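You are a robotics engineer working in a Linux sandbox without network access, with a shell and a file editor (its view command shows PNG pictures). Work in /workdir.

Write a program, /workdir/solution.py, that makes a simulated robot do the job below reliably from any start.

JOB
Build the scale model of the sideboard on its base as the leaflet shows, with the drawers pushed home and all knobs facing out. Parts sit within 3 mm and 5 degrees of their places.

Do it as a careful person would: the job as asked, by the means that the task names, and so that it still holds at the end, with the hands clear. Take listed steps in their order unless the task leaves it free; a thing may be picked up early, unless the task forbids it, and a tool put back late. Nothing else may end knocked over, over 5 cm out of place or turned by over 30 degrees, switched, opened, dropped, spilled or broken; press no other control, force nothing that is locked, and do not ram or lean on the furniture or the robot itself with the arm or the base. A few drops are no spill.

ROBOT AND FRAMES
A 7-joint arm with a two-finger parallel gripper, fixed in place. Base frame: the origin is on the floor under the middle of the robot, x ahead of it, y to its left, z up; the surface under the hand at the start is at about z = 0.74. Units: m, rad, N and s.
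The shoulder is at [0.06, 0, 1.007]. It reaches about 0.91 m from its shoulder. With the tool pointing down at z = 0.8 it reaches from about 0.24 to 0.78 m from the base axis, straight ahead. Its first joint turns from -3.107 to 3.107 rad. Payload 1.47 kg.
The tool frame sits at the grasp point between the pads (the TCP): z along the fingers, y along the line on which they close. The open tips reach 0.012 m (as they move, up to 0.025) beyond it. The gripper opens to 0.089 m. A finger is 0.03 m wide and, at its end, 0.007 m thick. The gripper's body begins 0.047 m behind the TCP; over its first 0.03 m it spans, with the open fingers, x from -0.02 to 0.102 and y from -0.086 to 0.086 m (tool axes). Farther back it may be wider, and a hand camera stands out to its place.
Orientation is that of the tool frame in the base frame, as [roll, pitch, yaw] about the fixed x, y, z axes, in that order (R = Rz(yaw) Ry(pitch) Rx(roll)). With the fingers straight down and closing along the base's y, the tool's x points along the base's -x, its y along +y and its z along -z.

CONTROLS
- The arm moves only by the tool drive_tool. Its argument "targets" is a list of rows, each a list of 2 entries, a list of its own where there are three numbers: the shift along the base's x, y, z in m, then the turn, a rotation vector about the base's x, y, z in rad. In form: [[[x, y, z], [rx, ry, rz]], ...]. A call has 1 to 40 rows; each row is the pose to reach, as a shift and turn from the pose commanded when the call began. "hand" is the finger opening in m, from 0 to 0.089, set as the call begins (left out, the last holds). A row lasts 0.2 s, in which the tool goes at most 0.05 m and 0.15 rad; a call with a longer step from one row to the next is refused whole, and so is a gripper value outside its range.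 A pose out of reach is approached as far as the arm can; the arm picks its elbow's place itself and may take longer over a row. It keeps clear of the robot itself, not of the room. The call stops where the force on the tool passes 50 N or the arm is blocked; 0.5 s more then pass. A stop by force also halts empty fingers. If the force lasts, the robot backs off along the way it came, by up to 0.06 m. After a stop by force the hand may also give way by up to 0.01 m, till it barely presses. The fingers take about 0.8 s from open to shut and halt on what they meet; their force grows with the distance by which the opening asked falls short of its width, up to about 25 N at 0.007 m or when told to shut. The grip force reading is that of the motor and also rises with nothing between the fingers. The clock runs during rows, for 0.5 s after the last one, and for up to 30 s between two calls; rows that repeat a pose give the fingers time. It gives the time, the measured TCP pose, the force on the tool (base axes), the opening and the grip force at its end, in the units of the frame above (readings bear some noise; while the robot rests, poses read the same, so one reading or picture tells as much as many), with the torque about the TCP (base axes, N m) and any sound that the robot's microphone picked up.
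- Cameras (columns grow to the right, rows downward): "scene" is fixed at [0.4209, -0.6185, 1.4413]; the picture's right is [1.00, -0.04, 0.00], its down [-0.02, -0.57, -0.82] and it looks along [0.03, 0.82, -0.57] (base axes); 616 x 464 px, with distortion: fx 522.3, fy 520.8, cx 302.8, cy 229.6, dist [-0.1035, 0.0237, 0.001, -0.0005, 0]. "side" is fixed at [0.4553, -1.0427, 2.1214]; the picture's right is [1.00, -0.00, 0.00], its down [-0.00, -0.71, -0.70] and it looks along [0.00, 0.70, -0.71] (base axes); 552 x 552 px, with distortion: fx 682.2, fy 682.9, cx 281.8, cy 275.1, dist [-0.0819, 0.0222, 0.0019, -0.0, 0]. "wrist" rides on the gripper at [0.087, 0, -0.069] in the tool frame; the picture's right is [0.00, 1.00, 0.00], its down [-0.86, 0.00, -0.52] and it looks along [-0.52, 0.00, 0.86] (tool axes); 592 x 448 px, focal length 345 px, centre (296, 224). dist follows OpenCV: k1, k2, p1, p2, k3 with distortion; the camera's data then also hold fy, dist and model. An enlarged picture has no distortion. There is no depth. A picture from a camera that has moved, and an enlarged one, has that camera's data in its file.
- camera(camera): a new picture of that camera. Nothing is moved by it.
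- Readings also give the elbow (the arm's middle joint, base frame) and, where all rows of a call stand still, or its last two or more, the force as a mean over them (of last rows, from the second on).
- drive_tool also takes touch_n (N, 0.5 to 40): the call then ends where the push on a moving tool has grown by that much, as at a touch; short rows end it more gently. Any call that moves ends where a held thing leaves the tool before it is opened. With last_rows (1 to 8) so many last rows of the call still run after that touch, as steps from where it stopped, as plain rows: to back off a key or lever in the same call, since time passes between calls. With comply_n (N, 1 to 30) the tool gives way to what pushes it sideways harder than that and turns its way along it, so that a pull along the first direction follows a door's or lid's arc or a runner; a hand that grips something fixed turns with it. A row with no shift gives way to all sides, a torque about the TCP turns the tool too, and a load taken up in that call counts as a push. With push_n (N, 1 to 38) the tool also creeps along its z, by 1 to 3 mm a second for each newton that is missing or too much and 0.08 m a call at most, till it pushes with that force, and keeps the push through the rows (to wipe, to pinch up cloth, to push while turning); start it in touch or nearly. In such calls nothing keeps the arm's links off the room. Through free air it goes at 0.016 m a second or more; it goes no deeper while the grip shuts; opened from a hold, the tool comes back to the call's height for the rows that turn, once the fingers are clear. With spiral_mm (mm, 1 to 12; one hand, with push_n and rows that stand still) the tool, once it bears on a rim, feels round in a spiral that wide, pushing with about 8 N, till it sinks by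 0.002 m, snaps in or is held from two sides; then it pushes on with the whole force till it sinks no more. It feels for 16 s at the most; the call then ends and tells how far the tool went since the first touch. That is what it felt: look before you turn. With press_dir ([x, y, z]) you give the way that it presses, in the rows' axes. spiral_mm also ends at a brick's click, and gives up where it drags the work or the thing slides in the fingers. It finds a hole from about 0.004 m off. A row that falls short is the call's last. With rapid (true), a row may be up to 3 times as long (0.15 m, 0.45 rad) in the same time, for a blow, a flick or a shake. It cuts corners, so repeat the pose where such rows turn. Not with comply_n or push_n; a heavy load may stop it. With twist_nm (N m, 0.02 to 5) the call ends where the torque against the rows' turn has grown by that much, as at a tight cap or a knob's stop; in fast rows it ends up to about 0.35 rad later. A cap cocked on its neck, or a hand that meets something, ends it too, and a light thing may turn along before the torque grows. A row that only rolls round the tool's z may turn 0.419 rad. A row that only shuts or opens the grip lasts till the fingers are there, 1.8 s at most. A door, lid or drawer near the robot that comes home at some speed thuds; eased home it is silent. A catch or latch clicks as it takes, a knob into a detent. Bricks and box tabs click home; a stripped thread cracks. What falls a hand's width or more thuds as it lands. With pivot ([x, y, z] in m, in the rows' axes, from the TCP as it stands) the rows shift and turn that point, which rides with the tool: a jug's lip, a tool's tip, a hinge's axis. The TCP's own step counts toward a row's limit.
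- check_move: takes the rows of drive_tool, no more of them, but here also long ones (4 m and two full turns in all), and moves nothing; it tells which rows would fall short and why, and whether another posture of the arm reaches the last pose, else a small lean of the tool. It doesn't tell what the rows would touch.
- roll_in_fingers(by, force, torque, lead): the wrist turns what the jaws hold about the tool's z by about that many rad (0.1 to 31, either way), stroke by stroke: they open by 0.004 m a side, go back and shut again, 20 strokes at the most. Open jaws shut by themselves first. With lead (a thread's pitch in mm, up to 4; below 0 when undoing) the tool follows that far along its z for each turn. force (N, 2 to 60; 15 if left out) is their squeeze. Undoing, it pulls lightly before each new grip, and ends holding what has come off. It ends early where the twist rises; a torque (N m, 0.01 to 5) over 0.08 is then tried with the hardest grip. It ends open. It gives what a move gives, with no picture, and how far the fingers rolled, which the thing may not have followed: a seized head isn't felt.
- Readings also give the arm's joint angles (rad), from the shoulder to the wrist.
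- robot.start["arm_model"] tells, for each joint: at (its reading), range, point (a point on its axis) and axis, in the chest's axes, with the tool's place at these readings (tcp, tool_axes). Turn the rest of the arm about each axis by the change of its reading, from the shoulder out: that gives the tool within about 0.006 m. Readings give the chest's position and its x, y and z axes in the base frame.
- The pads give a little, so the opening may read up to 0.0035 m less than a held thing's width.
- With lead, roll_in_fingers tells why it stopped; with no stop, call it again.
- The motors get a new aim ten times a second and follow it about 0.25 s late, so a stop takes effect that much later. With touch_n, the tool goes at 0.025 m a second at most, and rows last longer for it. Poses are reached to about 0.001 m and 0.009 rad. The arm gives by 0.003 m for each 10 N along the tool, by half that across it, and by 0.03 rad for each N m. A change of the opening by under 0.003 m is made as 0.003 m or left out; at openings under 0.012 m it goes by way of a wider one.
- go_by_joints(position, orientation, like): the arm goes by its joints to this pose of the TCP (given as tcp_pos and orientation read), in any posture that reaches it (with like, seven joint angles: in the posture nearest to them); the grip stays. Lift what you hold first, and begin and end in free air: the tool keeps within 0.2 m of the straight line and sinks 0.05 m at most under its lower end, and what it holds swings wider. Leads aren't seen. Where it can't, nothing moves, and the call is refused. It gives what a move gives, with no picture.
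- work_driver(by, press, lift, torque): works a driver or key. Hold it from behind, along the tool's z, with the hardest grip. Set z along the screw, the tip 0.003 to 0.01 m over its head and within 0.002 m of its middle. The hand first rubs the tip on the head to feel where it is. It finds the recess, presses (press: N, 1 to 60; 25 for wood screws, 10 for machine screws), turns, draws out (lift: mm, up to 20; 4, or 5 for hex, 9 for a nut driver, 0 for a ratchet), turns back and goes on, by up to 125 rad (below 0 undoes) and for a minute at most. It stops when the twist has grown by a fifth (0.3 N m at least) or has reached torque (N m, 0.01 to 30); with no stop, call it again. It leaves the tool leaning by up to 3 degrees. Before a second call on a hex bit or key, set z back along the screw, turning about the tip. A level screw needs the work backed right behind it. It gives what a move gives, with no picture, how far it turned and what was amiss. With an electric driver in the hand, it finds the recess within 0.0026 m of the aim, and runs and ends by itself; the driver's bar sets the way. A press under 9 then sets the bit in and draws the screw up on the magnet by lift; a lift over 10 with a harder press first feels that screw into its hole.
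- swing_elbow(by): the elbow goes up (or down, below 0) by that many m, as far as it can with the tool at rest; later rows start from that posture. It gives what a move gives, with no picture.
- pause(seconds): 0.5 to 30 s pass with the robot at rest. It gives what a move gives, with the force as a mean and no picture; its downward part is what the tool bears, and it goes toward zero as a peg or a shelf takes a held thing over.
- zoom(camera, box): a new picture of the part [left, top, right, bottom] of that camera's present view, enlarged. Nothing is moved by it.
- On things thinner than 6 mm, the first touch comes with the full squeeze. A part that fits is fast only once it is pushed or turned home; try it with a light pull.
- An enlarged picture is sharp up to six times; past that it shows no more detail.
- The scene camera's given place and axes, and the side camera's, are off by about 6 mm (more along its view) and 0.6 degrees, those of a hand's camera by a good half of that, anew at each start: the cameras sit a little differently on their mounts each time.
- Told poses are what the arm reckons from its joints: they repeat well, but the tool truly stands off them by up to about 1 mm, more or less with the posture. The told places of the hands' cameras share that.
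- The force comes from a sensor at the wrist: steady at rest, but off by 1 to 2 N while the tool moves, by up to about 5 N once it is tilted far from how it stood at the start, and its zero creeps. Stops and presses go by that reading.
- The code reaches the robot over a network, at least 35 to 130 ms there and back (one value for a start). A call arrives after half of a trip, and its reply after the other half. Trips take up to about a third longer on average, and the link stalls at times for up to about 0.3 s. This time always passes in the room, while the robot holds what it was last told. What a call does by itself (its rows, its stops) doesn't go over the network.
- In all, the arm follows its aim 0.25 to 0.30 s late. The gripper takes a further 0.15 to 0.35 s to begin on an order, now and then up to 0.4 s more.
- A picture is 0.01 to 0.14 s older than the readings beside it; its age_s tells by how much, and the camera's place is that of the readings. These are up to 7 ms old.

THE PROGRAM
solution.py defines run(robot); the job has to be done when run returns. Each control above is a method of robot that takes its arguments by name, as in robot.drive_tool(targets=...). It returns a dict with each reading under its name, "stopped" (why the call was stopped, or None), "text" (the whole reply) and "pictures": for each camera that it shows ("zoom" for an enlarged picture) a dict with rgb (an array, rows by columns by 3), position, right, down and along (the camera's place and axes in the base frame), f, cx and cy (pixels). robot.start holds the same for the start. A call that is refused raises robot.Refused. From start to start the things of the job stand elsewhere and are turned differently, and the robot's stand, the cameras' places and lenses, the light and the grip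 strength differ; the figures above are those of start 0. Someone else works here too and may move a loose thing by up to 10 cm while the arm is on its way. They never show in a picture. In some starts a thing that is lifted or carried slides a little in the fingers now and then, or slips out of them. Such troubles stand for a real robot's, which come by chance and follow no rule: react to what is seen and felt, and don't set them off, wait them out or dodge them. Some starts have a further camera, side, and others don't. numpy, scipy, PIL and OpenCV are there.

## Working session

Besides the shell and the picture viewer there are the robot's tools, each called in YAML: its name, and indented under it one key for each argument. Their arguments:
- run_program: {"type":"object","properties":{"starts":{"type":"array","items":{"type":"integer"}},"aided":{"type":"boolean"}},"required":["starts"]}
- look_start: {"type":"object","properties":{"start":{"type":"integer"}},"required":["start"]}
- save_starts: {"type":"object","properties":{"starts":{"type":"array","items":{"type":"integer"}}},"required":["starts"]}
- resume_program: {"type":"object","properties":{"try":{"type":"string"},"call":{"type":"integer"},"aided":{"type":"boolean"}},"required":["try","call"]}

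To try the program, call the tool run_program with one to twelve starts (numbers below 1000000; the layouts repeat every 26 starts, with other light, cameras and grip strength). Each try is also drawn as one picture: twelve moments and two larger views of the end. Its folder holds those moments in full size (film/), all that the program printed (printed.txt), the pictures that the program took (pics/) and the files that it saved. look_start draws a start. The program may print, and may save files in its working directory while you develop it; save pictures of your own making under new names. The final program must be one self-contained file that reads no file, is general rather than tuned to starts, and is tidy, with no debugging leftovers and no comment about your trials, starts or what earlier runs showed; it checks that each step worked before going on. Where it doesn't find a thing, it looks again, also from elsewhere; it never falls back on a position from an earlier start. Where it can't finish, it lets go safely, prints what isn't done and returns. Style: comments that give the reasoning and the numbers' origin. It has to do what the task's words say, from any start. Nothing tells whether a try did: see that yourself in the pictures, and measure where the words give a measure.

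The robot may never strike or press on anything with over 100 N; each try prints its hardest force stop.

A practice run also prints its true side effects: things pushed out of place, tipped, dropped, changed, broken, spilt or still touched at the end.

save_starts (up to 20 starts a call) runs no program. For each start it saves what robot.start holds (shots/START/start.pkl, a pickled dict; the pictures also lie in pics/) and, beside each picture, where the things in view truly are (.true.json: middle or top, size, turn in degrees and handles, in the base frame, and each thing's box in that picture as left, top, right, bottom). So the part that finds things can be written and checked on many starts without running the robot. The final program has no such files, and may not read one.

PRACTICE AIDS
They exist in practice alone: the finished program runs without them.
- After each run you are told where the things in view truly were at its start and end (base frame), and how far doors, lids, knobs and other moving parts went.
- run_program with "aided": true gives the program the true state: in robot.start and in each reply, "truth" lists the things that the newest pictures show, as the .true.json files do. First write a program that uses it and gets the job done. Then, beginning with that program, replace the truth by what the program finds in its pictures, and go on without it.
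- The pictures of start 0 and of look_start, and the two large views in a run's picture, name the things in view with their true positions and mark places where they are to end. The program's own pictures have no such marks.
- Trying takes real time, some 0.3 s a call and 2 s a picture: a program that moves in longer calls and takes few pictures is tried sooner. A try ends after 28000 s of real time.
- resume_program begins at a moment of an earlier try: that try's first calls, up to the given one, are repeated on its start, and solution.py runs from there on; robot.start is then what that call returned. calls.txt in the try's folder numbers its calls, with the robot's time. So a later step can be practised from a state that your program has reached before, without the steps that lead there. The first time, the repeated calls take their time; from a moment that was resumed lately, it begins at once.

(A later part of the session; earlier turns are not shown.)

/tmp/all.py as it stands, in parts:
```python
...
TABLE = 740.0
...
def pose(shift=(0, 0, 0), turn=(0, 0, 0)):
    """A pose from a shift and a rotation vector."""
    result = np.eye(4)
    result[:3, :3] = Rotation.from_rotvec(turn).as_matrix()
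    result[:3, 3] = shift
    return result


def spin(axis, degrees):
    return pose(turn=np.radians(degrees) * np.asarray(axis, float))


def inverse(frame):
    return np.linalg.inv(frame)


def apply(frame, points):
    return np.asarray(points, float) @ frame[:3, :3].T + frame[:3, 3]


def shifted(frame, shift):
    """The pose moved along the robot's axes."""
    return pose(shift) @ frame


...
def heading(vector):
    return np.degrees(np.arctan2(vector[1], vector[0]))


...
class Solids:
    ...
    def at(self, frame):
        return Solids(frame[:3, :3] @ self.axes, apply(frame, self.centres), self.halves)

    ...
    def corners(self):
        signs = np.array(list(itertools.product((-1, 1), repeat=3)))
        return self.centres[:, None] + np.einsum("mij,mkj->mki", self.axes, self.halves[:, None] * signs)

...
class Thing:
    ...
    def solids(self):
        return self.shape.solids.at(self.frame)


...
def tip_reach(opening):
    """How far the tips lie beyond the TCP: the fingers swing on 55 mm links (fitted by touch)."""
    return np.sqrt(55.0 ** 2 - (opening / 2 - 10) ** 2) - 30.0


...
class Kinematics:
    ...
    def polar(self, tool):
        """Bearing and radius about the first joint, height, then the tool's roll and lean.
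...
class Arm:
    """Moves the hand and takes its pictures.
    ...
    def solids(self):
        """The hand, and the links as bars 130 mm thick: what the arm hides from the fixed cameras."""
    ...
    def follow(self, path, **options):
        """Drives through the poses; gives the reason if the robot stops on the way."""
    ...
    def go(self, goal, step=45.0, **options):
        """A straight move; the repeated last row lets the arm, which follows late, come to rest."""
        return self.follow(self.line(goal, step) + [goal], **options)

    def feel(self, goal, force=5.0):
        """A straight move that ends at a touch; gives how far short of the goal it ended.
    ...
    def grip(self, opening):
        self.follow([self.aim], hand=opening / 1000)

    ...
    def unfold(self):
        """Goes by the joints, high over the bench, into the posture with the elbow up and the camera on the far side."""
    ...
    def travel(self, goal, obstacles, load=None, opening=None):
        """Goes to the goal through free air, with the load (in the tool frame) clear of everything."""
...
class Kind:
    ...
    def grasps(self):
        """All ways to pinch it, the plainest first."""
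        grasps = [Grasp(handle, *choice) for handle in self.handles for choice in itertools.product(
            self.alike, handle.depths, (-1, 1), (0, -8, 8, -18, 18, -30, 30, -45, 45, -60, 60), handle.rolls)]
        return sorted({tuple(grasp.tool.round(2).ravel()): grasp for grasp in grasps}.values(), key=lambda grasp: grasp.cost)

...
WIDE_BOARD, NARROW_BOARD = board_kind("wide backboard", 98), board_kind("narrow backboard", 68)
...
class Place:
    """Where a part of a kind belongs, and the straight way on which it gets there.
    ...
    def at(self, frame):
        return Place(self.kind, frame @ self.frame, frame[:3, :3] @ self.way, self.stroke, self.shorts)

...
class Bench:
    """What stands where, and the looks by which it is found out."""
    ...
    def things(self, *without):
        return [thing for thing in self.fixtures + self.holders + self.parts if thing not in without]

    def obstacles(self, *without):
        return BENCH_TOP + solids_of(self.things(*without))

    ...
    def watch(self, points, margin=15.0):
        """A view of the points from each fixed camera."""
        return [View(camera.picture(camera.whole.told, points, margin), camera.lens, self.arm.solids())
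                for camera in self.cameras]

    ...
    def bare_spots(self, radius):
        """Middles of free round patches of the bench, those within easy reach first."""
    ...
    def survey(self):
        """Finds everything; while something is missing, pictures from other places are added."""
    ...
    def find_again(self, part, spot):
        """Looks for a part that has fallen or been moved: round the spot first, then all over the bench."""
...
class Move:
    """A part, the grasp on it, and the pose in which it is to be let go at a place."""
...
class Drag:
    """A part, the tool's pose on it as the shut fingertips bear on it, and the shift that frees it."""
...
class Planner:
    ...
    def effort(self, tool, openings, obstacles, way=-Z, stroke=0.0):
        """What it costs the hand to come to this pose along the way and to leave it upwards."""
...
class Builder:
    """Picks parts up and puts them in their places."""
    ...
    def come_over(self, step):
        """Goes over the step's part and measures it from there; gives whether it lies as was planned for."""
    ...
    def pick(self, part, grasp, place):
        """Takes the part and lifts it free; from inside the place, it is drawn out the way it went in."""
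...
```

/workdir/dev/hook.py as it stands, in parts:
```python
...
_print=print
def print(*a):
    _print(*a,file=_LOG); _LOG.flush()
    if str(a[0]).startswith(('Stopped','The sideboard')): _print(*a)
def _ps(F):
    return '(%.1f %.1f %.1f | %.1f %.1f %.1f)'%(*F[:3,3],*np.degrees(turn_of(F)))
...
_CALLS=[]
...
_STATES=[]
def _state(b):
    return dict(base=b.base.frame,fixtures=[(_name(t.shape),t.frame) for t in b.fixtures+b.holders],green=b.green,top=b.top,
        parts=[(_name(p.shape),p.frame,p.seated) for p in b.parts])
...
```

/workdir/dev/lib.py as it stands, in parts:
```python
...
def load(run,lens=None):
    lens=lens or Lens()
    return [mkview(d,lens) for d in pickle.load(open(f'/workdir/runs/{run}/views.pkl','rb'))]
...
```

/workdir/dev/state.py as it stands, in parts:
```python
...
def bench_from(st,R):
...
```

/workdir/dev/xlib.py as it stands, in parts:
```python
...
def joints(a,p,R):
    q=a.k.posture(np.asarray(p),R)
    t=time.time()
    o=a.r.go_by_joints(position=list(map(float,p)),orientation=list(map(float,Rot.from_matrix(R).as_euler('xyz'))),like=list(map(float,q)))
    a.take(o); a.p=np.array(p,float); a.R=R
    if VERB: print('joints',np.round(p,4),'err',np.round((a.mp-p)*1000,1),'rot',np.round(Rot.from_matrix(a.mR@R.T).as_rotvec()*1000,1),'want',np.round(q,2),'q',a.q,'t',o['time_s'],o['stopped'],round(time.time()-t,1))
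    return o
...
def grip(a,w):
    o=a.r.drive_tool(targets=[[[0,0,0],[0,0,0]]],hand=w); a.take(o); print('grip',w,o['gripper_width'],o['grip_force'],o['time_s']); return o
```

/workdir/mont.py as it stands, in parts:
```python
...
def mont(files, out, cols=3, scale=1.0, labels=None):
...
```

```bash
cd /workdir; cat build.sh dev/hook.py dev/ed.py dev/brief.sh dev/state.py dev/t_plan.py dev/t_find.py dev/lib.py; ls; ls runs | tail -30
```

```text
#!/bin/bash
cd /workdir
python3 - "$@" <<'PY'
import glob,sys
parts=[open(f).read().strip('\n') for f in sorted(glob.glob('src/*.py'))]
if len(sys.argv)==1: parts=['\n'.join(l for l in p.split('\n') if not l.endswith('# DEV')) for p in parts]
parts+=[open(f).read() for f in sys.argv[1:]]
open('solution.py','w').write('\n\n\n'.join(parts)+'\n')
PY
python3 -c "import solution"
# ---- dev hook
import pickle as _pickle, sys as _sys, traceback as _tb, time as _time
_LOG=open('log.txt','w'); _N=[0]; _REC=[]; _DEPTH=[0]; _T=[0.0]
_print=print
def print(*a):
    _print(*a,file=_LOG); _LOG.flush()
    if str(a[0]).startswith(('Stopped','The sideboard')): _print(*a)
def _ps(F):
    return '(%.1f %.1f %.1f | %.1f %.1f %.1f)'%(*F[:3,3],*np.degrees(turn_of(F)))
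def _name(shape):
    for k,v in globals().items():
        if v is shape or getattr(v,'shape',None) is shape or getattr(v,'full',None) is shape: return k
    return 'guide'
def _wrap(fn):
    def inner(views,shape,start,*a,**k):
        _DEPTH[0]+=1
        try: fit=fn(views,shape,start,*a,**k)
        finally: _DEPTH[0]-=1
        caller=_sys._getframe(1).f_code.co_name
        if _DEPTH[0]==0 and caller not in ('detect','fit_from','<genexpr>'):
            print('    #%d %s %s %s pics %s score %.2f shown %d d=%s'%(len(_REC),caller,fn.__name__,_name(shape),[v.number for v in views][-3:],fit.score,fit.shown,_ps(inverse(start)@fit.frame)))
            _REC.append(dict(caller=caller,fn=fn.__name__,views=[v.number for v in views],shape=_name(shape),start=start,args=[_plain(x) for x in a],kw={n:_plain(x) for n,x in k.items()},frame=fit.frame,tolds=[v.told for v in views],guide=_plain(shape) if _name(shape)=='guide' and len(shape.points)<4000 else None))
        return fit
    return inner
def _plain(x):
    if isinstance(x,Solids): return ('Solids',x.axes,x.centres,x.halves)
    if isinstance(x,Shape): return ('Shape',_plain(x.solids),*[getattr(x,n).astype(np.float32) for n in ('points','tangents','normals','chamfers','weights')])
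    return x
refine=_wrap(refine); locate=_wrap(locate)
_VIEWS=[]; _vinit=View.__init__
_LENSES=[]
def _init(self,picture,lens,robot=Solids()):
    _vinit(self,picture,lens,robot); self.number=len(_VIEWS)
    if lens not in _LENSES: _LENSES.append(lens)
    _VIEWS.append(dict(png=cv2.imencode('.jpg',picture['rgb'],[1,97,cv2.IMWRITE_JPEG_SAMPLING_FACTOR,cv2.IMWRITE_JPEG_SAMPLING_FACTOR_444])[1],told=self.told,f=self.focal,c=self.centre,robot=_plain(robot),lens=_LENSES.index(lens),call=_R[0].n))
View.__init__=_init
_CALLS=[]
class _Robot:
    def __init__(s,r): s.r=r; s.start=r.start; s.Refused=r.Refused; s.n=0
    def __getattr__(s,name):
        f=getattr(s.r,name)
        def call(**k):
            rep=f(**k); s.n+=1; _T[0]=rep.get('time_s',_T[0])
            _CALLS.append((s.n,name,k,{a:b for a,b in rep.items() if a not in ('pictures','truth')}))
            if rep.get('stopped'): print('      call %d t=%.0f %s stopped: %s F=%s w=%.1f'%(s.n,_T[0],name,rep['stopped'][:150],rep.get('contact_force'),1000*rep.get('gripper_width',0)))
            extra=[l for l in rep.get('text','').split('\n') if any(w in l.lower() for w in ('sound','heard','short','thud','click'))]
            if extra and not rep.get('stopped'): print('      call %d t=%.0f text: %s'%(s.n,_T[0],' | '.join(extra)[:200]))
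            return rep
        return call
def _trace(cls,name,show):
    f=getattr(cls,name)
    def inner(self,*a,**k):
        print('%s call %d t=%.0f cpu=%.0f: %s'%(name,_R[0].n,_T[0],_time.process_time(),show(self,*a)))
        return f(self,*a,**k)
    setattr(cls,name,inner)
_R=[None]
_trace(Builder,'pick',lambda s,p,g,pl:'%s at %s cost %.2f w %.0f tool %s'%(p.kind.name,_ps(p.frame),g.cost,g.width,np.round(s.arm.joints.polar(p.frame@g.tool))))
_trace(Builder,'put',lambda s,p,g:'%s w=%.1f q=%s'%(_ps(inverse(s.bench.base.frame)@g),s.arm.opening,s.arm.angles.round(1)))
_trace(Builder,'fill',lambda s,p:'===== %s lens %s'%(p.kind.name,_ps(s.arm.camera.lens.offset)))
_trace(Builder,'drag',lambda s,p,t,sh:'%s at %s by %s tool %s'%(p.kind.name,_ps(inverse(s.bench.base.frame)@p.frame),sh.round(),np.round(s.arm.joints.polar(t))))
_trace(Builder,'push_home',lambda s,p,pl:'%s'%(p.kind.name))
_trace(Builder,'put_back',lambda s:'')
_trace(Arm,'unfold',lambda s:'q=%s'%s.angles.round(1))
_trace(Bench,'find_again',lambda s,p,spot:'%s at %s spot %s'%(p.kind.name,_ps(p.frame),np.round(spot)))
_STATES=[]
def _state(b):
    return dict(base=b.base.frame,fixtures=[(_name(t.shape),t.frame) for t in b.fixtures+b.holders],green=b.green,top=b.top,
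        parts=[(_name(p.shape),p.frame,p.seated) for p in b.parts])
_fill=Builder.fill
def _fill2(self,place):
    _STATES.append(_state(self.bench))
    _fill(self,place)
Builder.fill=_fill2
_DROPS=[]; _search_near=Bench.search_near
def _search_near2(self,views,part,middle,*a):
    _DROPS.append(dict(part=self.parts.index(part),last=pose(middle),h=0,k=0,views=[v.number for v in views],state=_state(self),truth=None))
    _pickle.dump(_DROPS,open('drops.pkl','wb'))
    ok=_search_near(self,views,part,middle,*a)
    print('  search_near pics',[v.number for v in views],ok,_ps(part.frame),'cpu=%.0f'%_time.process_time())
    return ok
Bench.search_near=_search_near2
_recover=Builder.recover
def _recover2(self,part,place):
    _print(('trouble t=%.0f %s'%(_T[0],_sys.exc_info()[1]))[:120])
    _R[0].camera(camera='scene')
    _recover(self,part,place)
Builder.recover=_recover2
_run=run
def run(robot):
    _R[0]=_Robot(robot)
    try: _run(_R[0])
    except Exception:
        t=_tb.format_exc(); print(t); _print(t[-400:])
    finally:
        _pickle.dump(dict(views=_VIEWS,rec=_REC,states=_STATES,lenses=[l.offset for l in _LENSES],calls=_CALLS,start={k:v for k,v in robot.start.items() if k!="pictures"}),open('rec.pkl','wb'))
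        _print('end t=%.0f cpu=%.0f'%(_T[0],_time.process_time()))
def sub(f,a,b,n=1):
    s=open(f).read(); assert s.count(a)>=1,(f,a); open(f,'w').write(s.replace(a,b,n))
def between(f,a,b,new):
    s=open(f).read(); i=s.index(a); j=s.index(b,i) if b else len(s); open(f,'w').write(s[:i]+new+s[j:])
A,B,C,D,E_,F=['src/'+n+'.py' for n in ('a_geom','b_vision','c_arm','d_kit','e_bench','f_job')]
#!/bin/bash
# short digest of a run's log
grep -E "fill call|left|pushed|rubbed|Trying|Stopped|put_back|search_near|drag call|find_again|seated|text:" /workdir/runs/$1/log.txt | sed -E 's/fill call ([0-9]+) t=([0-9]+) cpu=[0-9]+: ===== ([a-z ]+) lens.*/\n[\1] \3:/; s/ short 0(\.0)?$//; s/  +/ /g; s/ moment .*//' | tr '\n' '~' | sed 's/~~/\n/g; s/~/;/g' | cut -c1-${2:-420}
from dev.rec import *
class FakeArm: pass
def bench_from(st,R):
    b=Bench.__new__(Bench); b.arm=FakeArm(); b.arm.joints=Kinematics(R['start']); b.cameras=[]
    b.green,b.top=st['green'],st['top']; b.fixtures=[]; b.holders=[]; b.parts=[]
    for n,f in st['fixtures']:
        g=globals()[n]
        if isinstance(g,Holder): b.holders.append(Part(g,f))
        else: b.fixtures.append(Thing(g,f))
    b.base=b.fixtures[0]
    for n,f,*r in st['parts']:
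        p=Part(globals()[n],f); p.seated=r[-1]; b.parts.append(p)
    return b
from dev.state import *
import multiprocessing as mp
def one(run):
    R=pickle.load(open(f'runs/{run}/rec.pkl','rb')); out=[run]
    b=bench_from(R['states'][0],R); pl=Planner(b.arm.joints,b)
    for place in [p for st in STEPS for p in st]:
        place=place.at(b.base.frame)
        for it in range(4):
            t=time.process_time()
            parts=[p for p in b.parts if p.kind is place.kind and not p.seated]
            try: s=pl.next_step(parts,place)
            except Trouble as e: out.append(f'{place.kind.name}: TROUBLE {e} {time.process_time()-t:.1f}s'); parts[0].frame,parts[0].seated=place.frame,True; break
            dt=time.process_time()-t
            if isinstance(s,Drag):
                out.append(f'{place.kind.name}: drag {s.shift.round()} {b.arm.joints.polar(s.tool).round()} {dt:.1f}s'); s.part.frame=shifted(s.part.frame,s.shift)
            elif s.place is not place:
                out.append(f'{place.kind.name}: stage {ps(s.goal)} cost {s.grasp.cost:.1f} {dt:.1f}s'); s.part.frame=s.goal
            else:
                e,short=pl.effort_at(place,s.goal@s.grasp.closed,s.grasp,b.obstacles(s.part))
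                txt=f'{place.kind.name}: c{s.grasp.cost:.1f} e{e:.1f} short {short} {dt:.1f}s'
                s.part.frame,s.part.seated=place.frame,True
                kind=place.kind
                pts=[(0,-46,-3)] if kind is DRAWER else [kind.size*(x,0,0.5) for x in (0,-0.35,0.35)]
                txt+=' push '+''.join('-' if pl.press_on(s.part,apply(place.frame,p),place.way,-(short+6)*place.way) is None else '+' for p in pts)
                out.append(txt); break
    return out
if __name__=='__main__':
    with mp.Pool(2) as p:
        for o in p.map(one,sys.argv[1:],1): print(' | '.join(o),'\n')
from dev.state import *
from dev.dropview import drops
import multiprocessing as mp, io, contextlib
def one(job):
    from dev.t15 import prep
    run,k=job
    V,rec,R=loadrec(run); D=drops(run); d=D[k]
    b=bench_from(d['state'],R); part=b.parts[d['part']]
    views=[V[i] for i in d['views']][:NV]
    middle=np.r_[d['last'][:2,3],TABLE+45]
    t=time.process_time(); out=io.StringIO()
    with contextlib.redirect_stdout(out): ok=b.search_near(views,part,middle)
    tr=d['truth']; tr=tr['things'] if isinstance(tr,dict) else tr
    c=part.solids().corners().reshape(-1,3); loc=apply(inverse(part.frame),c); c=apply(part.frame,(loc.min(0)+loc.max(0))/2)
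    cand=[o for o in (tr or []) if part.kind.name.split()[-1] in o['name']]
    e=min([(round(float(np.linalg.norm(1000*np.array(o['centre'])-c)),1),o['tilt']) for o in cand] or [None])
    im=draw(views[4 if len(views)>4 else 0],[part],1,b.obstacles(part)); h,w=im.shape[:2]
    im=cv2.resize(im[h//8:h*7//8,w//8:w*7//8],(400,300),interpolation=cv2.INTER_AREA); cv2.putText(im,f'{run[-2:]}.{k} {ok}',(3,14),0,0.5,(255,255,0),1)
    sc=[x.split(',')[:2] for x in out.getvalue().replace('np.float64','').split('((')[1:]]
    return f"{run[-2:]}.{k} {part.kind.name:16} {ok} err {e} tilt {np.degrees(np.arccos(abs(part.frame[2,2]))):.0f} {' '.join(a[:-1]+'/'+b.strip() for a,b in sc)} {time.process_time()-t:.0f}s",im,part.frame,[p.frame for p in b.parts]
NV=int(os.environ.get('NV',6))
if __name__=='__main__':
    cv2.setNumThreads(1)
    jobs=[(r,k) for r in sys.argv[1:] for k in range(len(drops(r)))]
    with mp.Pool(mp.cpu_count()) as p: res=p.map(one,jobs,1)
    for r in res: print(r[0])
    pickle.dump(list(zip(jobs,res)),open('/tmp/found.pkl','wb'))
import sys,pickle,json,time,glob,os
sys.path.insert(0,'/workdir')
import numpy as np, cv2
from mont import mont
SRC=['a_geom','b_vision','c_arm']+[os.path.basename(f)[:-3] for f in sorted(glob.glob('/workdir/src/[d-z]_*.py'))]
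exec(compile('\n\n'.join(open(f'/workdir/src/{n}.py').read() for n in SRC),'/tmp/all.py','exec'))
open('/tmp/all.py','w').write('\n\n'.join(open(f'/workdir/src/{n}.py').read() for n in SRC))
def mkview(d,lens,opening=89.):
    t=d['told']
    return View(dict(rgb=d['rgb'],f=d['f'],cx=d['c'][0],cy=d['c'][1],right=t[:3,0],down=t[:3,1],along=t[:3,2],position=t[:3,3]/1000),lens,d.get('opening',opening))
def load(run,lens=None):
    lens=lens or Lens()
    return [mkview(d,lens) for d in pickle.load(open(f'/workdir/runs/{run}/views.pkl','rb'))]
def truth(s):
    f=glob.glob(f'/workdir/shots/{s}/pics/*side.true.json')
    out={}
    for g in glob.glob(f'/workdir/shots/{s}/pics/*.true.json'):
        t=json.load(open(g))
        if len(t)>len(out): out=t
    return out
def draw(view,things,scale=2,blockers=None,cols=((255,0,0),(0,255,255),(255,255,0),(255,0,255))):
    img=cv2.resize(np.clip(view.image,0,255).astype(np.uint8),None,fx=scale,fy=scale,interpolation=cv2.INTER_CUBIC)
    for k,t in enumerate(things):
        pts,n,w=view.edges(t.shape,t.frame,blockers or Solids())
        px=(view.pixels(apply(inverse(view.camera)@t.frame,pts))+0.5)*scale-0.5
        for p in px: cv2.circle(img,(int(round(p[0]*16)),int(round(p[1]*16))),12,cols[k%len(cols)],-1,cv2.LINE_AA,4)
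    return img
def ps(F):
    e=Rotation.from_matrix(F[:3,:3]).as_euler('xyz',degrees=True)
    return '(%.1f %.1f %.1f | %.1f %.1f %.1f)'%(*F[:3,3],*e)
build.sh
dev
log.txt
mont.py
pics
runs
shots
solution.py
src
start0
v
007_start3
007_start4
007_start5
007_start6
007_start7
007_start8
007_start9
008_start0
009_start0
010_start0
011_start0
011_start3
012_start1
012_start2
012_start3
012_start4
012_start5
012_start6
013_start2
013_start4
014_start26
014_start28
014_start29
014_start31
015_start31
016_start31
017_start10
017_start7
017_start8
017_start9
```

```bash
cd /workdir; cat dev/drop.py dev/exp.py dev/rec.py dev/dropview.py; ls runs/017_start10 runs/017_start10/film; tail -30 runs/017_start10/log.txt
```

```text
# ---- dev: drop experiment (opens the fingers in the air, to collect rest poses)
_DROPS=[]
def _run(robot):
    arm = Arm(robot); bench = Bench(arm); arm.unfold(); bench.survey(); b = Builder(arm, bench)
    rng=np.random.default_rng(int(abs(bench.base.frame[0,3]*1000))%100000+_SEED)
    walls=[p for p in bench.parts if p.kind in (END,DIVIDER)]
    boards=[p for p in bench.parts if p.kind in (DOOR,WIDE_BOARD,NARROW_BOARD)]
    shelves=[p for p in bench.parts if p.kind in (WIDE_SHELF,NARROW_SHELF)]
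    drawers=[p for p in bench.parts if p.kind is DRAWER]
    i=rng.integers(2); j=rng.integers(3)
    todo=[walls[i],walls[3+rng.integers(2)],boards[j],boards[j+3],shelves[0],shelves[3]]+drawers[:2]
    for part in todo:
        try:
            obs=bench.obstacles(part)
            g=min(grasps_for(part),key=lambda g:g.cost+b.planner.effort(part.frame@g.tool,(g.width,g.opening),obs))
            b.pick(part,g)
            h=rng.uniform(30,135)
            up=arm.joints.within_reach(shifted(arm.aim,h*Z))
            arm.go(up)
            k=rng.uniform(0,1)
            arm.go(arm.joints.within_reach(shifted(up,np.r_[rng.normal(0,5*k,2),0])@pose(turn=np.radians(rng.normal(0,4*k,3)))))
            last=arm.at@b.held
            arm.grip(g.opening); b.part=None
            arm.go(arm.joints.within_reach(shifted(arm.aim,(150-h)*Z)))
            spot=np.r_[last[:2,3],TABLE+40]
            box=Solids.of([block(240,240,(-40,80))]).at(pose(spot)).corners()
            views=[bench.look_at(spot,330,slants=(sl,0,15),rolls=(ro,0)) for sl,ro in ((0,0),(31,90),(31,0),(31,-90))]+bench.watch(box,0)
            rep=robot.r.camera(camera='wrist')
            _DROPS.append(dict(part=bench.parts.index(part),last=last,h=h,k=k,views=[v.number for v in views],state=_state(bench),truth=rep.get('truth')))
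        except Trouble as t:
            print('Trouble',t); _print('trouble',t)
            arm.grip(min(89,arm.opening+15)); arm.go(arm.joints.within_reach(shifted(arm.aim,80*Z)))
    _pickle.dump(_DROPS,open('drops.pkl','wb'))
_SEED=0
def _run(robot):
    arm = Arm(robot); bench = Bench(arm); arm.unfold(); bench.survey(); b = Builder(arm, bench)
    _STATES.append(_state(bench))
    part=[p for p in bench.parts if p.kind is WIDE_BOARD][0]
    spot=next(bench.bare_spots(85))
    obs=bench.obstacles(part)
    g=min(grasps_for(part),key=lambda g:g.cost+b.planner.effort(part.frame@g.tool,(g.width,g.opening),obs))
    b.pick(part,g)
    goal=pose(spot+(TABLE+1)*Z)@spin(Z,heading(spot)-90)@pose((0,-40,0))@spin(X,-25)@pose((0,0,45.5))
    goal=min((goal,goal@spin(Z,180)),key=lambda f:abs(arm.joints.polar(f@g.tool)[3]))
    if part.frame[2,2]<0: goal=goal@spin(X,180)
    arm.travel(shifted(goal@g.tool,30*Z),obs,part.shape.solids.at(b.held)); arm.go(goal@g.tool,10); arm.grip(60); arm.go(shifted(arm.aim,60*Z)); b.part=None
    WIDE_BOARD.lying=[spin(X,90)]
    part.frame=pose(spot+TABLE*Z); 
    bench.find_again(part); _print('flat',_ps(part.frame))
    def tool_for():
        y=part.frame[:3,2]
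        t=min((pose(part.frame[:3,3])@spin(Z,heading(y)+a)@spin(X,180) for a in (90,-90)),key=lambda t:abs(arm.joints.polar(t)[3]))
        t[2,3]=TABLE+0.5+tip_reach(89)
        return t
    def report(w): _print(w,'z %.1f F %s w %.1f'%(arm.at[2,3]-TABLE-tip_reach(89),arm.force,arm.opening))
    def test():
        bench.watch(part.solids().corners(),5)
        arm.grip(84); w=arm.opening; report(' 84'); arm.grip(80); report(' 80'); bench.watch(part.solids().corners(),5); arm.go(shifted(arm.aim,12*Z),4); report(' lifted'); bench.watch(part.solids().corners(),5); arm.feel(shifted(arm.aim,-12*Z)); arm.grip(89); arm.go(shifted(arm.aim,30*Z)); 
    for dy in (0,1.0):
        tool=b.come_over(part,tool_for(),50,89.0)@pose((0,dy,0))
        arm.go(shifted(tool,8*Z))
        arm.feel(shifted(tool,-6*Z),4.0); report('straight'); arm.follow([shifted(arm.aim,-1.5*Z)]*2); report(' on');  arm.follow([shifted(arm.aim,-1.5*Z)]*2); report(' on'); arm.follow([shifted(arm.aim,3*Z)]*2); report(' back'); test()
        bench.find_again(part); _print('flat',_ps(part.frame))
from dev.lib import *
def loadrec(run):
    R=pickle.load(open(f'/workdir/runs/{run}/rec.pkl','rb'))
    lenses=[Lens() for l in R['lenses']]
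    for l,o in zip(lenses,R['lenses']): l.offset=o
    class L:
        def __getitem__(s,i):
            d=R['views'][i]; t=d['told']
            v=View(dict(rgb=cv2.imdecode(d['png'],1),f=d['f'],cx=d['c'][0],cy=d['c'][1],right=t[:3,0],down=t[:3,1],along=t[:3,2],position=t[:3,3]/1000),lenses[d['lens']],unplain(d['robot'])); v.number=i
            return v
        def __len__(s): return len(R['views'])
        def of(s,r):
            vs=[s[i] for i in r['views']]
            for v,t in zip(vs,r['tolds']): v.told=t
            return vs
    return L(),R['rec'],R
def unplain(x):
    if isinstance(x,tuple) and x and isinstance(x[0],str):
        if x[0]=='Solids': return Solids(*x[1:])
        s=Shape.__new__(Shape); s.solids=unplain(x[1]); s.points,s.tangents,s.normals,s.chamfers,s.weights=[a.astype(float) for a in x[2:]]
        return s
    return x
def shape_of(r):
    if r['shape']=='guide': return unplain(r['guide'])
    g=globals()[r['shape']]
    return g if isinstance(g,Shape) else g.shape
def blockers_of(r): return [unplain(x) for x in r['args'] if isinstance(x,tuple) and isinstance(x[0],str)][0]
if __name__=='__main__':
    run=sys.argv[1]; V,rec,R=loadrec(run)
    ims=[]
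    for a in sys.argv[2:]:
        if a[0]=='r':
            r=rec[int(a[1:])]
            ims+=[draw(v,[Thing(shape_of(r),r['frame'])],1,blockers_of(r)) for v in V.of(r)[-3:]]
        else: ims.append(V[int(a)].image.astype(np.uint8))
    ims=[cv2.resize(i,(592,448)) for i in ims]
    mont(ims,'v/a.png',min(3,len(ims)) if len(ims)!=4 else 2,1.0 if len(ims)<=6 else 0.8)
from dev.rec import *
def drops(run): return pickle.load(open(f'/workdir/runs/{run}/drops.pkl','rb'))
if __name__=='__main__':
    ims=[]
    for run in sys.argv[2:]:
        V,rec,R=loadrec(run)
        for k,d in enumerate(drops(run)):
            name=d['state']['parts'][d['part']][0]
            if any(w in name for w in sys.argv[1].split(',')):
                im=V[d['views'][4]].image.astype(np.uint8)
                h,w=im.shape[:2]; im=cv2.resize(im[h//8:h*7//8,w//8:w*7//8],(320,240),interpolation=cv2.INTER_AREA)
                cv2.putText(im,f"{run[-2:]}.{k} {name} h{d['h']:.0f} k{d['k']:.1f}",(3,14),0,0.45,(255,255,0),1,cv2.LINE_AA)
                ims.append(im)
    mont(ims,'v/a.png',4,1.0)
runs/017_start10:
calls.txt
drops.pkl
film
film.png
log.txt
pics
printed.txt
rec.pkl
solution.py

runs/017_start10/film:
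00_0s.png
01_39s.png
02_104s.png
03_167s.png
04_241s.png
05_330s.png
06_453s.png
07_593s.png
08_799s.png
09_902s.png
10_1008s.png
11_1114s.png
    #208 follow_holder refine guide pics [218, 219, 220] score 0.88 shown 2892 d=(-0.0 0.0 0.0 | -0.0 0.0 0.0)
    #209 remeasure locate WIDE_BOARD pics [218, 219, 220] score 0.91 shown 235 d=(0.2 -0.0 0.1 | -0.1 -0.2 0.0)
  recognised [(np.float64(0.91), 347, array([623.,  69., 761.])), (np.float64(0.91), 347, array([623.,  69., 761.])), (np.float64(0.91), 347, array([623.,  69., 761.]))]
  search_near pics [215, 216, 217, 218, 219, 220] True (622.6 69.3 761.4 | 93.3 66.0 72.0) cpu=263
Trying again: no narrow backboard can be taken so that it goes in its place.
find_again call 507 t=975 cpu=263: narrow backboard at (622.6 69.3 761.4 | 93.3 66.0 72.0) spot [623.  69. 761.]
    #210 follow_holder refine guide pics [224, 225, 226] score 0.89 shown 2868 d=(0.1 -0.0 -0.0 | 0.0 -0.0 0.0)
    #211 remeasure locate WIDE_BOARD pics [224, 225, 226] score 0.93 shown 226 d=(0.1 0.0 -0.0 | 0.1 -0.2 0.0)
  recognised [(np.float64(0.92), 348, array([623.,  69., 761.])), (np.float64(0.92), 348, array([623.,  69., 761.])), (np.float64(0.92), 348, array([623.,  69., 761.]))]
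  search_near pics [221, 222, 223, 224, 225, 226] True (622.6 69.4 761.4 | 93.2 66.0 72.1) cpu=276
Trying again: no narrow backboard can be taken so that it goes in its place.
find_again call 520 t=1009 cpu=277: narrow backboard at (622.6 69.4 761.4 | 93.2 66.0 72.1) spot [623.  69. 761.]
    #212 follow_holder refine guide pics [230, 231, 232] score 0.89 shown 2842 d=(-0.1 0.0 0.1 | 0.0 0.0 0.0)
    #213 remeasure locate WIDE_BOARD pics [230, 231, 232] score 0.92 shown 227 d=(-0.1 -0.0 -0.1 | -0.0 0.1 -0.1)
  recognised [(np.float64(0.92), 347, array([623.,  69., 761.])), (np.float64(0.92), 347, array([623.,  69., 761.])), (np.float64(0.92), 347, array([623.,  69., 761.]))]
  search_near pics [227, 228, 229, 230, 231, 232] True (622.5 69.2 761.3 | 93.2 66.1 71.9) cpu=290
Trying again: no narrow backboard can be taken so that it goes in its place.
find_again call 533 t=1044 cpu=291: narrow backboard at (622.5 69.2 761.3 | 93.2 66.1 71.9) spot [623.  69. 761.]
unfold call 536 t=1051 cpu=291: q=[-0.4  0.5  0.9  1.5 -0.4  1.4 -1.2]
    #214 follow_holder refine guide pics [236, 237, 238] score 0.88 shown 2891 d=(0.1 -0.0 -0.1 | -0.0 -0.0 0.0)
    #215 remeasure locate WIDE_BOARD pics [236, 237, 238] score 0.88 shown 238 d=(0.0 0.0 -0.0 | 0.1 -0.1 0.0)
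  recognised [(np.float64(0.91), 347, array([623.,  69., 761.])), (np.float64(0.91), 347, array([623.,  69., 761.])), (np.float64(0.59), 285, array([622.,  68., 755.]))]
  search_near pics [233, 234, 235, 236, 237, 238] True (622.6 69.3 761.4 | 93.3 66.0 72.1) cpu=304
Trying again: no narrow backboard can be taken so that it goes in its place.
find_again call 548 t=1081 cpu=305: narrow backboard at (622.6 69.3 761.4 | 93.3 66.0 72.1) spot [623.  69. 761.]
    #216 follow_holder refine guide pics [242, 243, 244] score 0.88 shown 2879 d=(-0.1 0.0 0.1 | -0.0 0.0 -0.0)
    #217 remeasure locate WIDE_BOARD pics [242, 243, 244] score 0.90 shown 233 d=(-0.2 -0.1 0.1 | -0.2 0.2 -0.1)
  recognised [(np.float64(0.91), 347, array([623.,  69., 761.])), (np.float64(0.91), 347, array([623.,  69., 761.])), (np.float64(0.91), 347, array([623.,  69., 761.]))]
  search_near pics [239, 240, 241, 242, 243, 244] True (622.5 69.2 761.4 | -62.8 88.7 -53.2) cpu=318
Stopped: the narrow backboard could not be brought home. Not in place: narrow backboard, wide backboard, drawer, drawer, drawer, door, door, top plank, top plank.
```

```bash
cd /workdir; python3 -m dev.rec 017_start10 215 216 217 218 219 220; cp v/a.png v/b.png; python3 -c "
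import pickle,numpy as np
F=pickle.load(open('/tmp/found.pkl','rb'))
for j,r in F: print(r[0])
"
```

```text
26.0 divider          True err (1.6, 31) tilt 31  27s
26.1 divider          True err (1.6, 2) tilt 2  25s
26.2 narrow backboard True err (2.0, 28) tilt 27  27s
26.3 door             True err None tilt 0  32s
26.4 wide shelf       True err (1.9, 0) tilt 1  23s
26.5 narrow shelf     True err (1.2, 0) tilt 0  22s
26.6 drawer           True err (1.6, 0) tilt 0  30s
26.7 drawer           True err (1.7, 0) tilt 0  29s
28.0 end              True err (1.9, 23) tilt 23  32s
28.1 end              True err (1.8, 18) tilt 18  34s
28.2 wide backboard   True err (1.6, 0) tilt 0  26s
28.3 wide shelf       True err (1.9, 0) tilt 0  24s
28.4 narrow shelf     True err (1.7, 0) tilt 0  23s
28.5 drawer           True err (1.0, 0) tilt 0  32s
28.6 drawer           True err (1.1, 0) tilt 0  31s
29.0 end              True err (1.0, 32) tilt 32  33s
29.1 end              True err (1.8, 8) tilt 8  36s
29.2 door             True err None tilt 0  33s
29.3 narrow backboard True err (1.9, 2) tilt 2  24s
29.4 wide shelf       True err (1.7, 0) tilt 0  21s
29.5 narrow shelf     True err (1.6, 0) tilt 1  21s
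29.6 drawer           True err (1.4, 0) tilt 0  30s
29.7 drawer           True err (1.6, 0) tilt 0  31s
31.0 end              True err (0.9, 17) tilt 17  36s
31.1 end              False err (25.0, 38) tilt 3  34s
31.2 door             True err None tilt 12  36s
31.3 wide backboard   True err (0.5, 34) tilt 34  27s
31.4 narrow shelf     True err (1.1, 0) tilt 0  24s
31.5 drawer           True err (0.8, 0) tilt 0  32s
```

View /workdir/v/b.png

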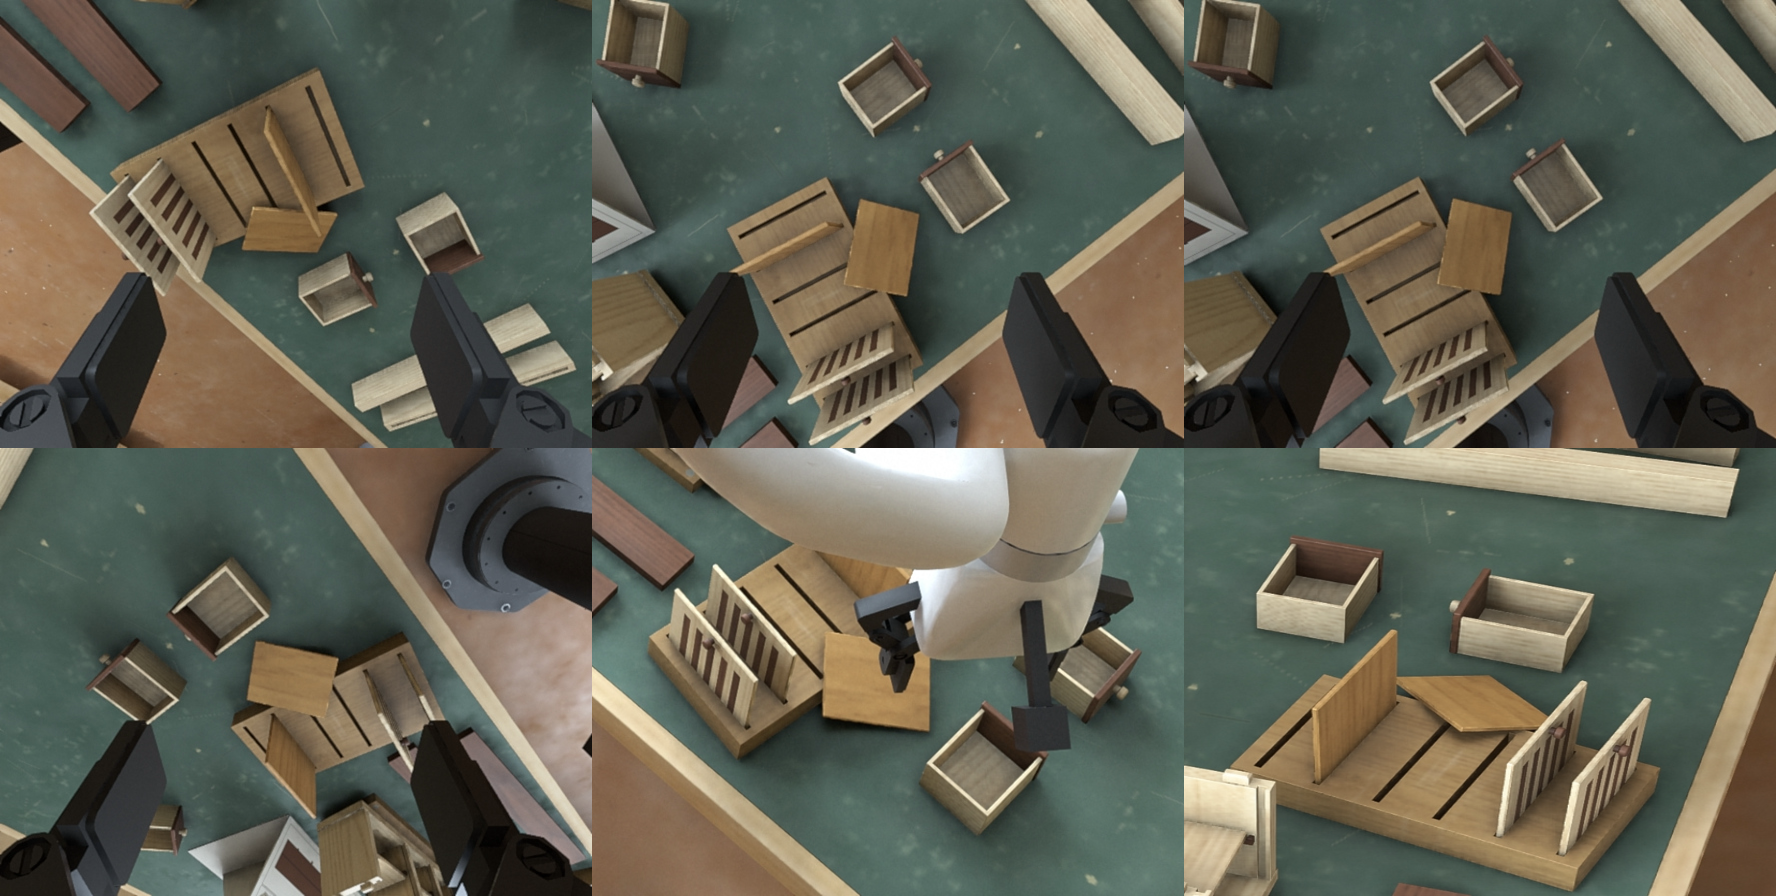

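```bash
cd /workdir; cat > dev/exp.py <<'EOF'
def lay_flat(arm,bench,b,kind,k=0):
    part=[p for p in bench.parts if p.kind is kind][k]
    spot=next(bench.bare_spots(85))
    obs=bench.obstacles(part)
    g=min(kind.grasps[:40],key=lambda g:g.cost+b.planner.effort(part.frame@g.tool,(g.width,g.opening),obs))
    far=Place(kind,pose((0,0,0)),-Z,10)
    b.come_over(Move(part,g,far,None)); b.pick(part,g,far)
    goal=pose(spot+(TABLE+1)*Z)@spin(Z,heading(spot)-90)@pose((0,-40,0))@spin(X,-25)@pose((0,0,45.5))
    if (g.tool[2,3]<0): goal=goal@spin(X,180)
    goal=min((goal,goal@spin(Z,180)),key=lambda f:abs(arm.joints.polar(f@g.tool)[3]))
    arm.travel(shifted(goal@g.tool,30*Z),obs,part.shape.solids.at(b.held)); arm.go(goal@g.tool,10); arm.grip(60); arm.go(shifted(arm.aim,60*Z)); b.part=None
    part.frame=pose(spot+TABLE*Z)
    bench.find_again(part,spot); _print('flat',_ps(part.frame))
    return part
def _run(robot):
    arm = Arm(robot); bench = Bench(arm); arm.unfold(); bench.survey(); b = Builder(arm, bench)
    _STATES.append(_state(bench))
    def report(w,op): _print(w,'z %.1f F %s w %.1f g %.0f'%(arm.at[2,3]-TABLE-tip_reach(op),arm.force.round(1),arm.opening,_CALLS[-1][3].get('grip_force',0)))
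    def shot(part): bench.watch(part.solids().corners(),5)
    for kind,axis,width,op in ((NARROW_BOARD,0,68,80),(WIDE_BOARD,2,89,89)):
        part=lay_flat(arm,bench,b,kind)
        def tool_for():
            t=min((pose(part.frame[:3,3])@spin(Z,heading(part.frame[:3,axis])+a)@spin(X,180) for a in (90,-90)),key=lambda t:abs(arm.joints.polar(t)[3]))
            t[2,3]=TABLE+tip_reach(op)
            return t
        for trial in range(2):
            s=Drag(part,tool_for(),0); s.opening=op; b.come_over(s); tool=part.frame@s.tool
            if trial==0:
                bare=tool@pose((75,0,0)); arm.go(shifted(bare,15*Z)); arm.feel(shifted(bare,-6*Z),3.0); report('bare',op); arm.follow([shifted(arm.aim,-2*Z)]*2); report('bare+2',op); arm.go(shifted(bare,15*Z))
            arm.go(shifted(tool,8*Z))
            arm.feel(shifted(tool,-6*Z),3.0); report('down',op); t0=arm.aim
            if width==89:
                arm.follow([shifted(t0,-3*Z)]*2); report(' on',op)
            up=(0.6 if trial==0 else 0.0)+tip_reach(width-1)-tip_reach(op)
            arm.go(shifted(t0,up*Z)); report(' up',op); shot(part)
            for w in ((width-3.2,width-7) if trial==0 else (width-12,)):
                arm.grip(w); report(' grip %.0f'%w,width-1)
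            shot(part)
            arm.go(shifted(arm.aim,12*Z),4); report(' lifted',width-1); shot(part); arm.feel(shifted(arm.aim,-11*Z)); arm.grip(op); arm.go(shifted(arm.aim,30*Z))
EOF
./build.sh dev/hook.py dev/exp.py
```

```text
(no output)
```

run_program:
  starts: [26]

```text
start 26: the program ran to its end; ended at 158 s after 60 calls; force stops 0; side effects: model back is still touched; picture: runs/019_start26/film.png
truly, at the start (base frame, m): model end middle [-0.001, 0.512, 0.8], turned -50.0 degrees; model divider middle [-0.03, 0.547, 0.8], turned -50.0 degrees; model divider middle [0.029, 0.476, 0.8], turned -50.0 degrees; model divider middle [0.089, 0.406, 0.8], turned -50.0 degrees; model end middle [0.059, 0.441, 0.8], turned 130.0 degrees; wide model shelf middle [0.105, 0.662, 0.761], turned -65.0 degrees; wide model backboard middle [0.622, 0.127, 0.793], turned -47.0 degrees; narrow model shelf middle [0.151, 0.563, 0.761], turned -65.0 degrees; narrow model backboard middle [0.566, 0.076, 0.793], turned -47.0 degrees; narrow model shelf middle [0.238, 0.603, 0.761], turned -65.0 degrees; narrow model backboard middle [0.594, 0.101, 0.793], turned -47.0 degrees; wide model shelf middle [0.192, 0.702, 0.761], turned -65.0 degrees; wide model backboard middle [0.65, 0.153, 0.793], turned -47.0 degrees; model drawer middle [0.705, -0.038, 0.76], turned -101.0 degrees; model drawer middle [0.824, 0.173, 0.76], turned 14.0 degrees; model drawer middle [0.609, 0.307, 0.76], turned 51.0 degrees
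truly, at the end (base frame, m): model end middle [-0.001, 0.512, 0.8], turned -50.0 degrees; model divider middle [-0.03, 0.547, 0.8], turned -50.0 degrees; model divider middle [0.029, 0.476, 0.8], turned -50.0 degrees; model divider middle [0.089, 0.406, 0.8], turned -50.0 degrees; model end middle [0.059, 0.441, 0.8], turned 130.0 degrees; wide model shelf middle [0.105, 0.662, 0.761], turned -65.0 degrees; wide model backboard middle [0.622, 0.127, 0.793], turned -47.0 degrees; narrow model shelf middle [0.151, 0.563, 0.761], turned -65.0 degrees; narrow model backboard middle [0.566, 0.076, 0.793], turned -47.0 degrees; narrow model shelf middle [0.238, 0.603, 0.761], turned -65.0 degrees; narrow model backboard middle [0.593, 0.101, 0.812], turned -48.0 degrees; wide model shelf middle [0.192, 0.702, 0.761], turned -65.0 degrees; wide model backboard middle [0.65, 0.153, 0.793], turned -47.0 degrees; model drawer middle [0.705, -0.038, 0.76], turned -101.0 degrees; model drawer middle [0.824, 0.173, 0.76], turned 14.0 degrees; model drawer middle [0.609, 0.307, 0.76], turned 51.0 degrees
^^^^^^^^^^^^^^^^^^^^^^^^^^^^^^^^^^^^^^^^^^^^^^^^^^^^^^^^^^^^
  File "solution.py", line 898, in travel
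    stopped = self.follow(self.free_route(goal, body, obstacles), **options)
                          ~~~~~~~~~~~~~~~^^^^^^^^^^^^^^^^^^^^^^^
  File "solution.py", line 887, in free_route
    raise Trouble("there is no free way for the hand")
<run_path>.Trouble: there is no free way for the hand

end t=158 cpu=57
```

```bash
cd /workdir; tail -20 runs/019_start26/log.txt | cut -c1-220; ls runs | tail -4
```

```text
    #8 settle locate guide pics [17, 22, 27] score 0.89 shown 5961 d=(16.0 -12.3 7.0 | -0.4 -0.4 0.4)
    #9 settle locate guide pics [18, 23, 28] score 0.90 shown 5475 d=(-0.4 3.1 -0.8 | 0.0 0.0 -0.3)
    #10 come_over locate NARROW_BOARD pics [29] score 0.94 shown 41 d=(-1.5 -0.4 0.0 | -0.2 0.0 0.0)
pick call 56 t=151 cpu=56: narrow backboard at (594.0 101.2 792.7 | 0.1 -0.1 132.6) cost 0.00 w 4 tool [ 11. 544. 846. 122.   0.   0.]
Traceback (most recent call last):
  File "solution.py", line 1981, in run
    try: _run(_R[0])
         ~~~~^^^^^^^
  File "solution.py", line 2010, in _run
    part=lay_flat(arm,bench,b,kind)
  File "solution.py", line 2000, in lay_flat
    arm.travel(shifted(goal@g.tool,30*Z),obs,part.shape.solids.at(b.held)); arm.go(goal@g.tool,10); arm.grip(60); arm.go(shifted(arm.aim,60*Z)); b.part=None
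    ~~~~~~~~~~^^^^^^^^^^^^^^^^^^^^^^^^^^^^^^^^^^^^^^^^^^^^^^^^^^^^^^^^^^^^
  File "solution.py", line 898, in travel
    stopped = self.follow(self.free_route(goal, body, obstacles), **options)
                          ~~~~~~~~~~~~~~~^^^^^^^^^^^^^^^^^^^^^^^
  File "solution.py", line 887, in free_route
    raise Trouble("there is no free way for the hand")
<run_path>.Trouble: there is no free way for the hand

017_start7
017_start8
017_start9
019_start26
```

View /workdir/runs/019_start26/film.png

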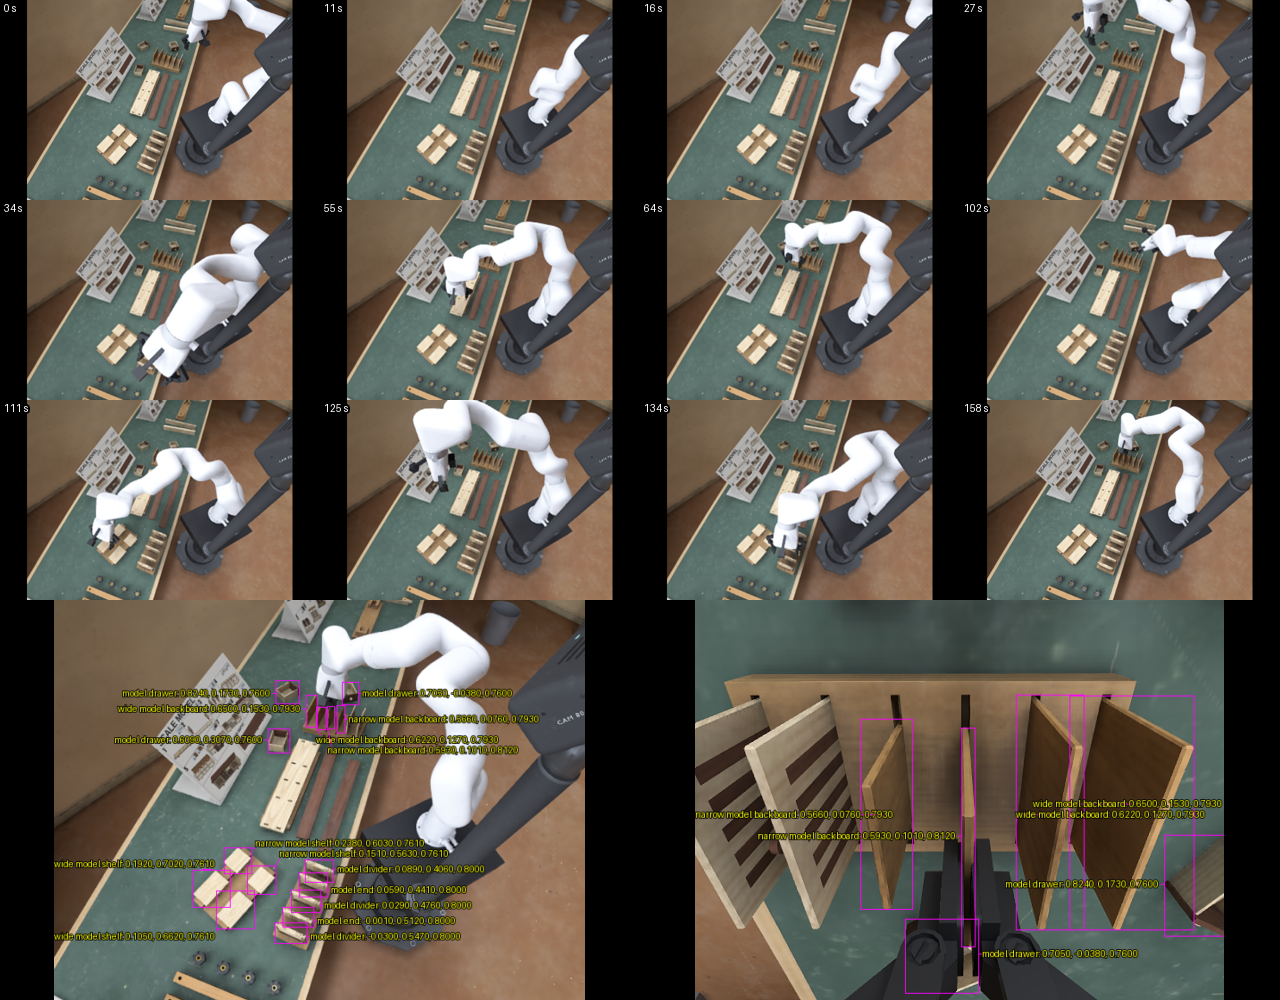

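```bash
cd /workdir; cat > dev/map.py <<'EOF'
from dev.state import *
def bmap(b,extra=(),scale=0.45,title=''):
    W,H=int(1500*scale),int(1100*scale); im=np.zeros((H,W,3),np.uint8); inv=inverse(b.base.frame)
    def px(p):
        q=apply(inv,np.c_[np.atleast_2d(p)[:,:2],np.zeros(len(np.atleast_2d(p)))]); return np.c_[(q[:,0]+750)*scale,(400-q[:,1])*scale].astype(np.int32)
    for p in px(b.green): cv2.circle(im,p.tolist(),2,(0,90,0),-1)
    for ts,col in ((b.things(),(200,200,200)),(extra,(255,80,80))):
        for t in ts:
            for c in t.solids().corners(): cv2.polylines(im,[cv2.convexHull(px(c))],True,col,1)
    sh=px(b.arm.joints.shoulder)[0].tolist()
    for r in (10,300,725): cv2.circle(im,sh,int(r*scale),(255,255,0),1)
    cv2.putText(im,title,(3,14),0,0.5,(255,255,0),1)
    return im,px
if __name__=='__main__':
    ims=[]
    for run in sys.argv[1:]:
        R=pickle.load(open(f'runs/{run}/rec.pkl','rb')); b=bench_from(R['states'][0],R)
        im,px=bmap(b,title=run)
        for s in itertools.islice(b.bare_spots(65),8): cv2.circle(im,px(s)[0].tolist(),int(65*0.45),(0,255,255),1)
        ims.append(im)
    mont(ims,'v/a.png',3,0.85)
EOF
python3 -m dev.map 019_start26 017_start7 017_start8 017_start9 017_start10 012_start1 012_start2 012_start3 012_start4
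```

```text
(no output)
```

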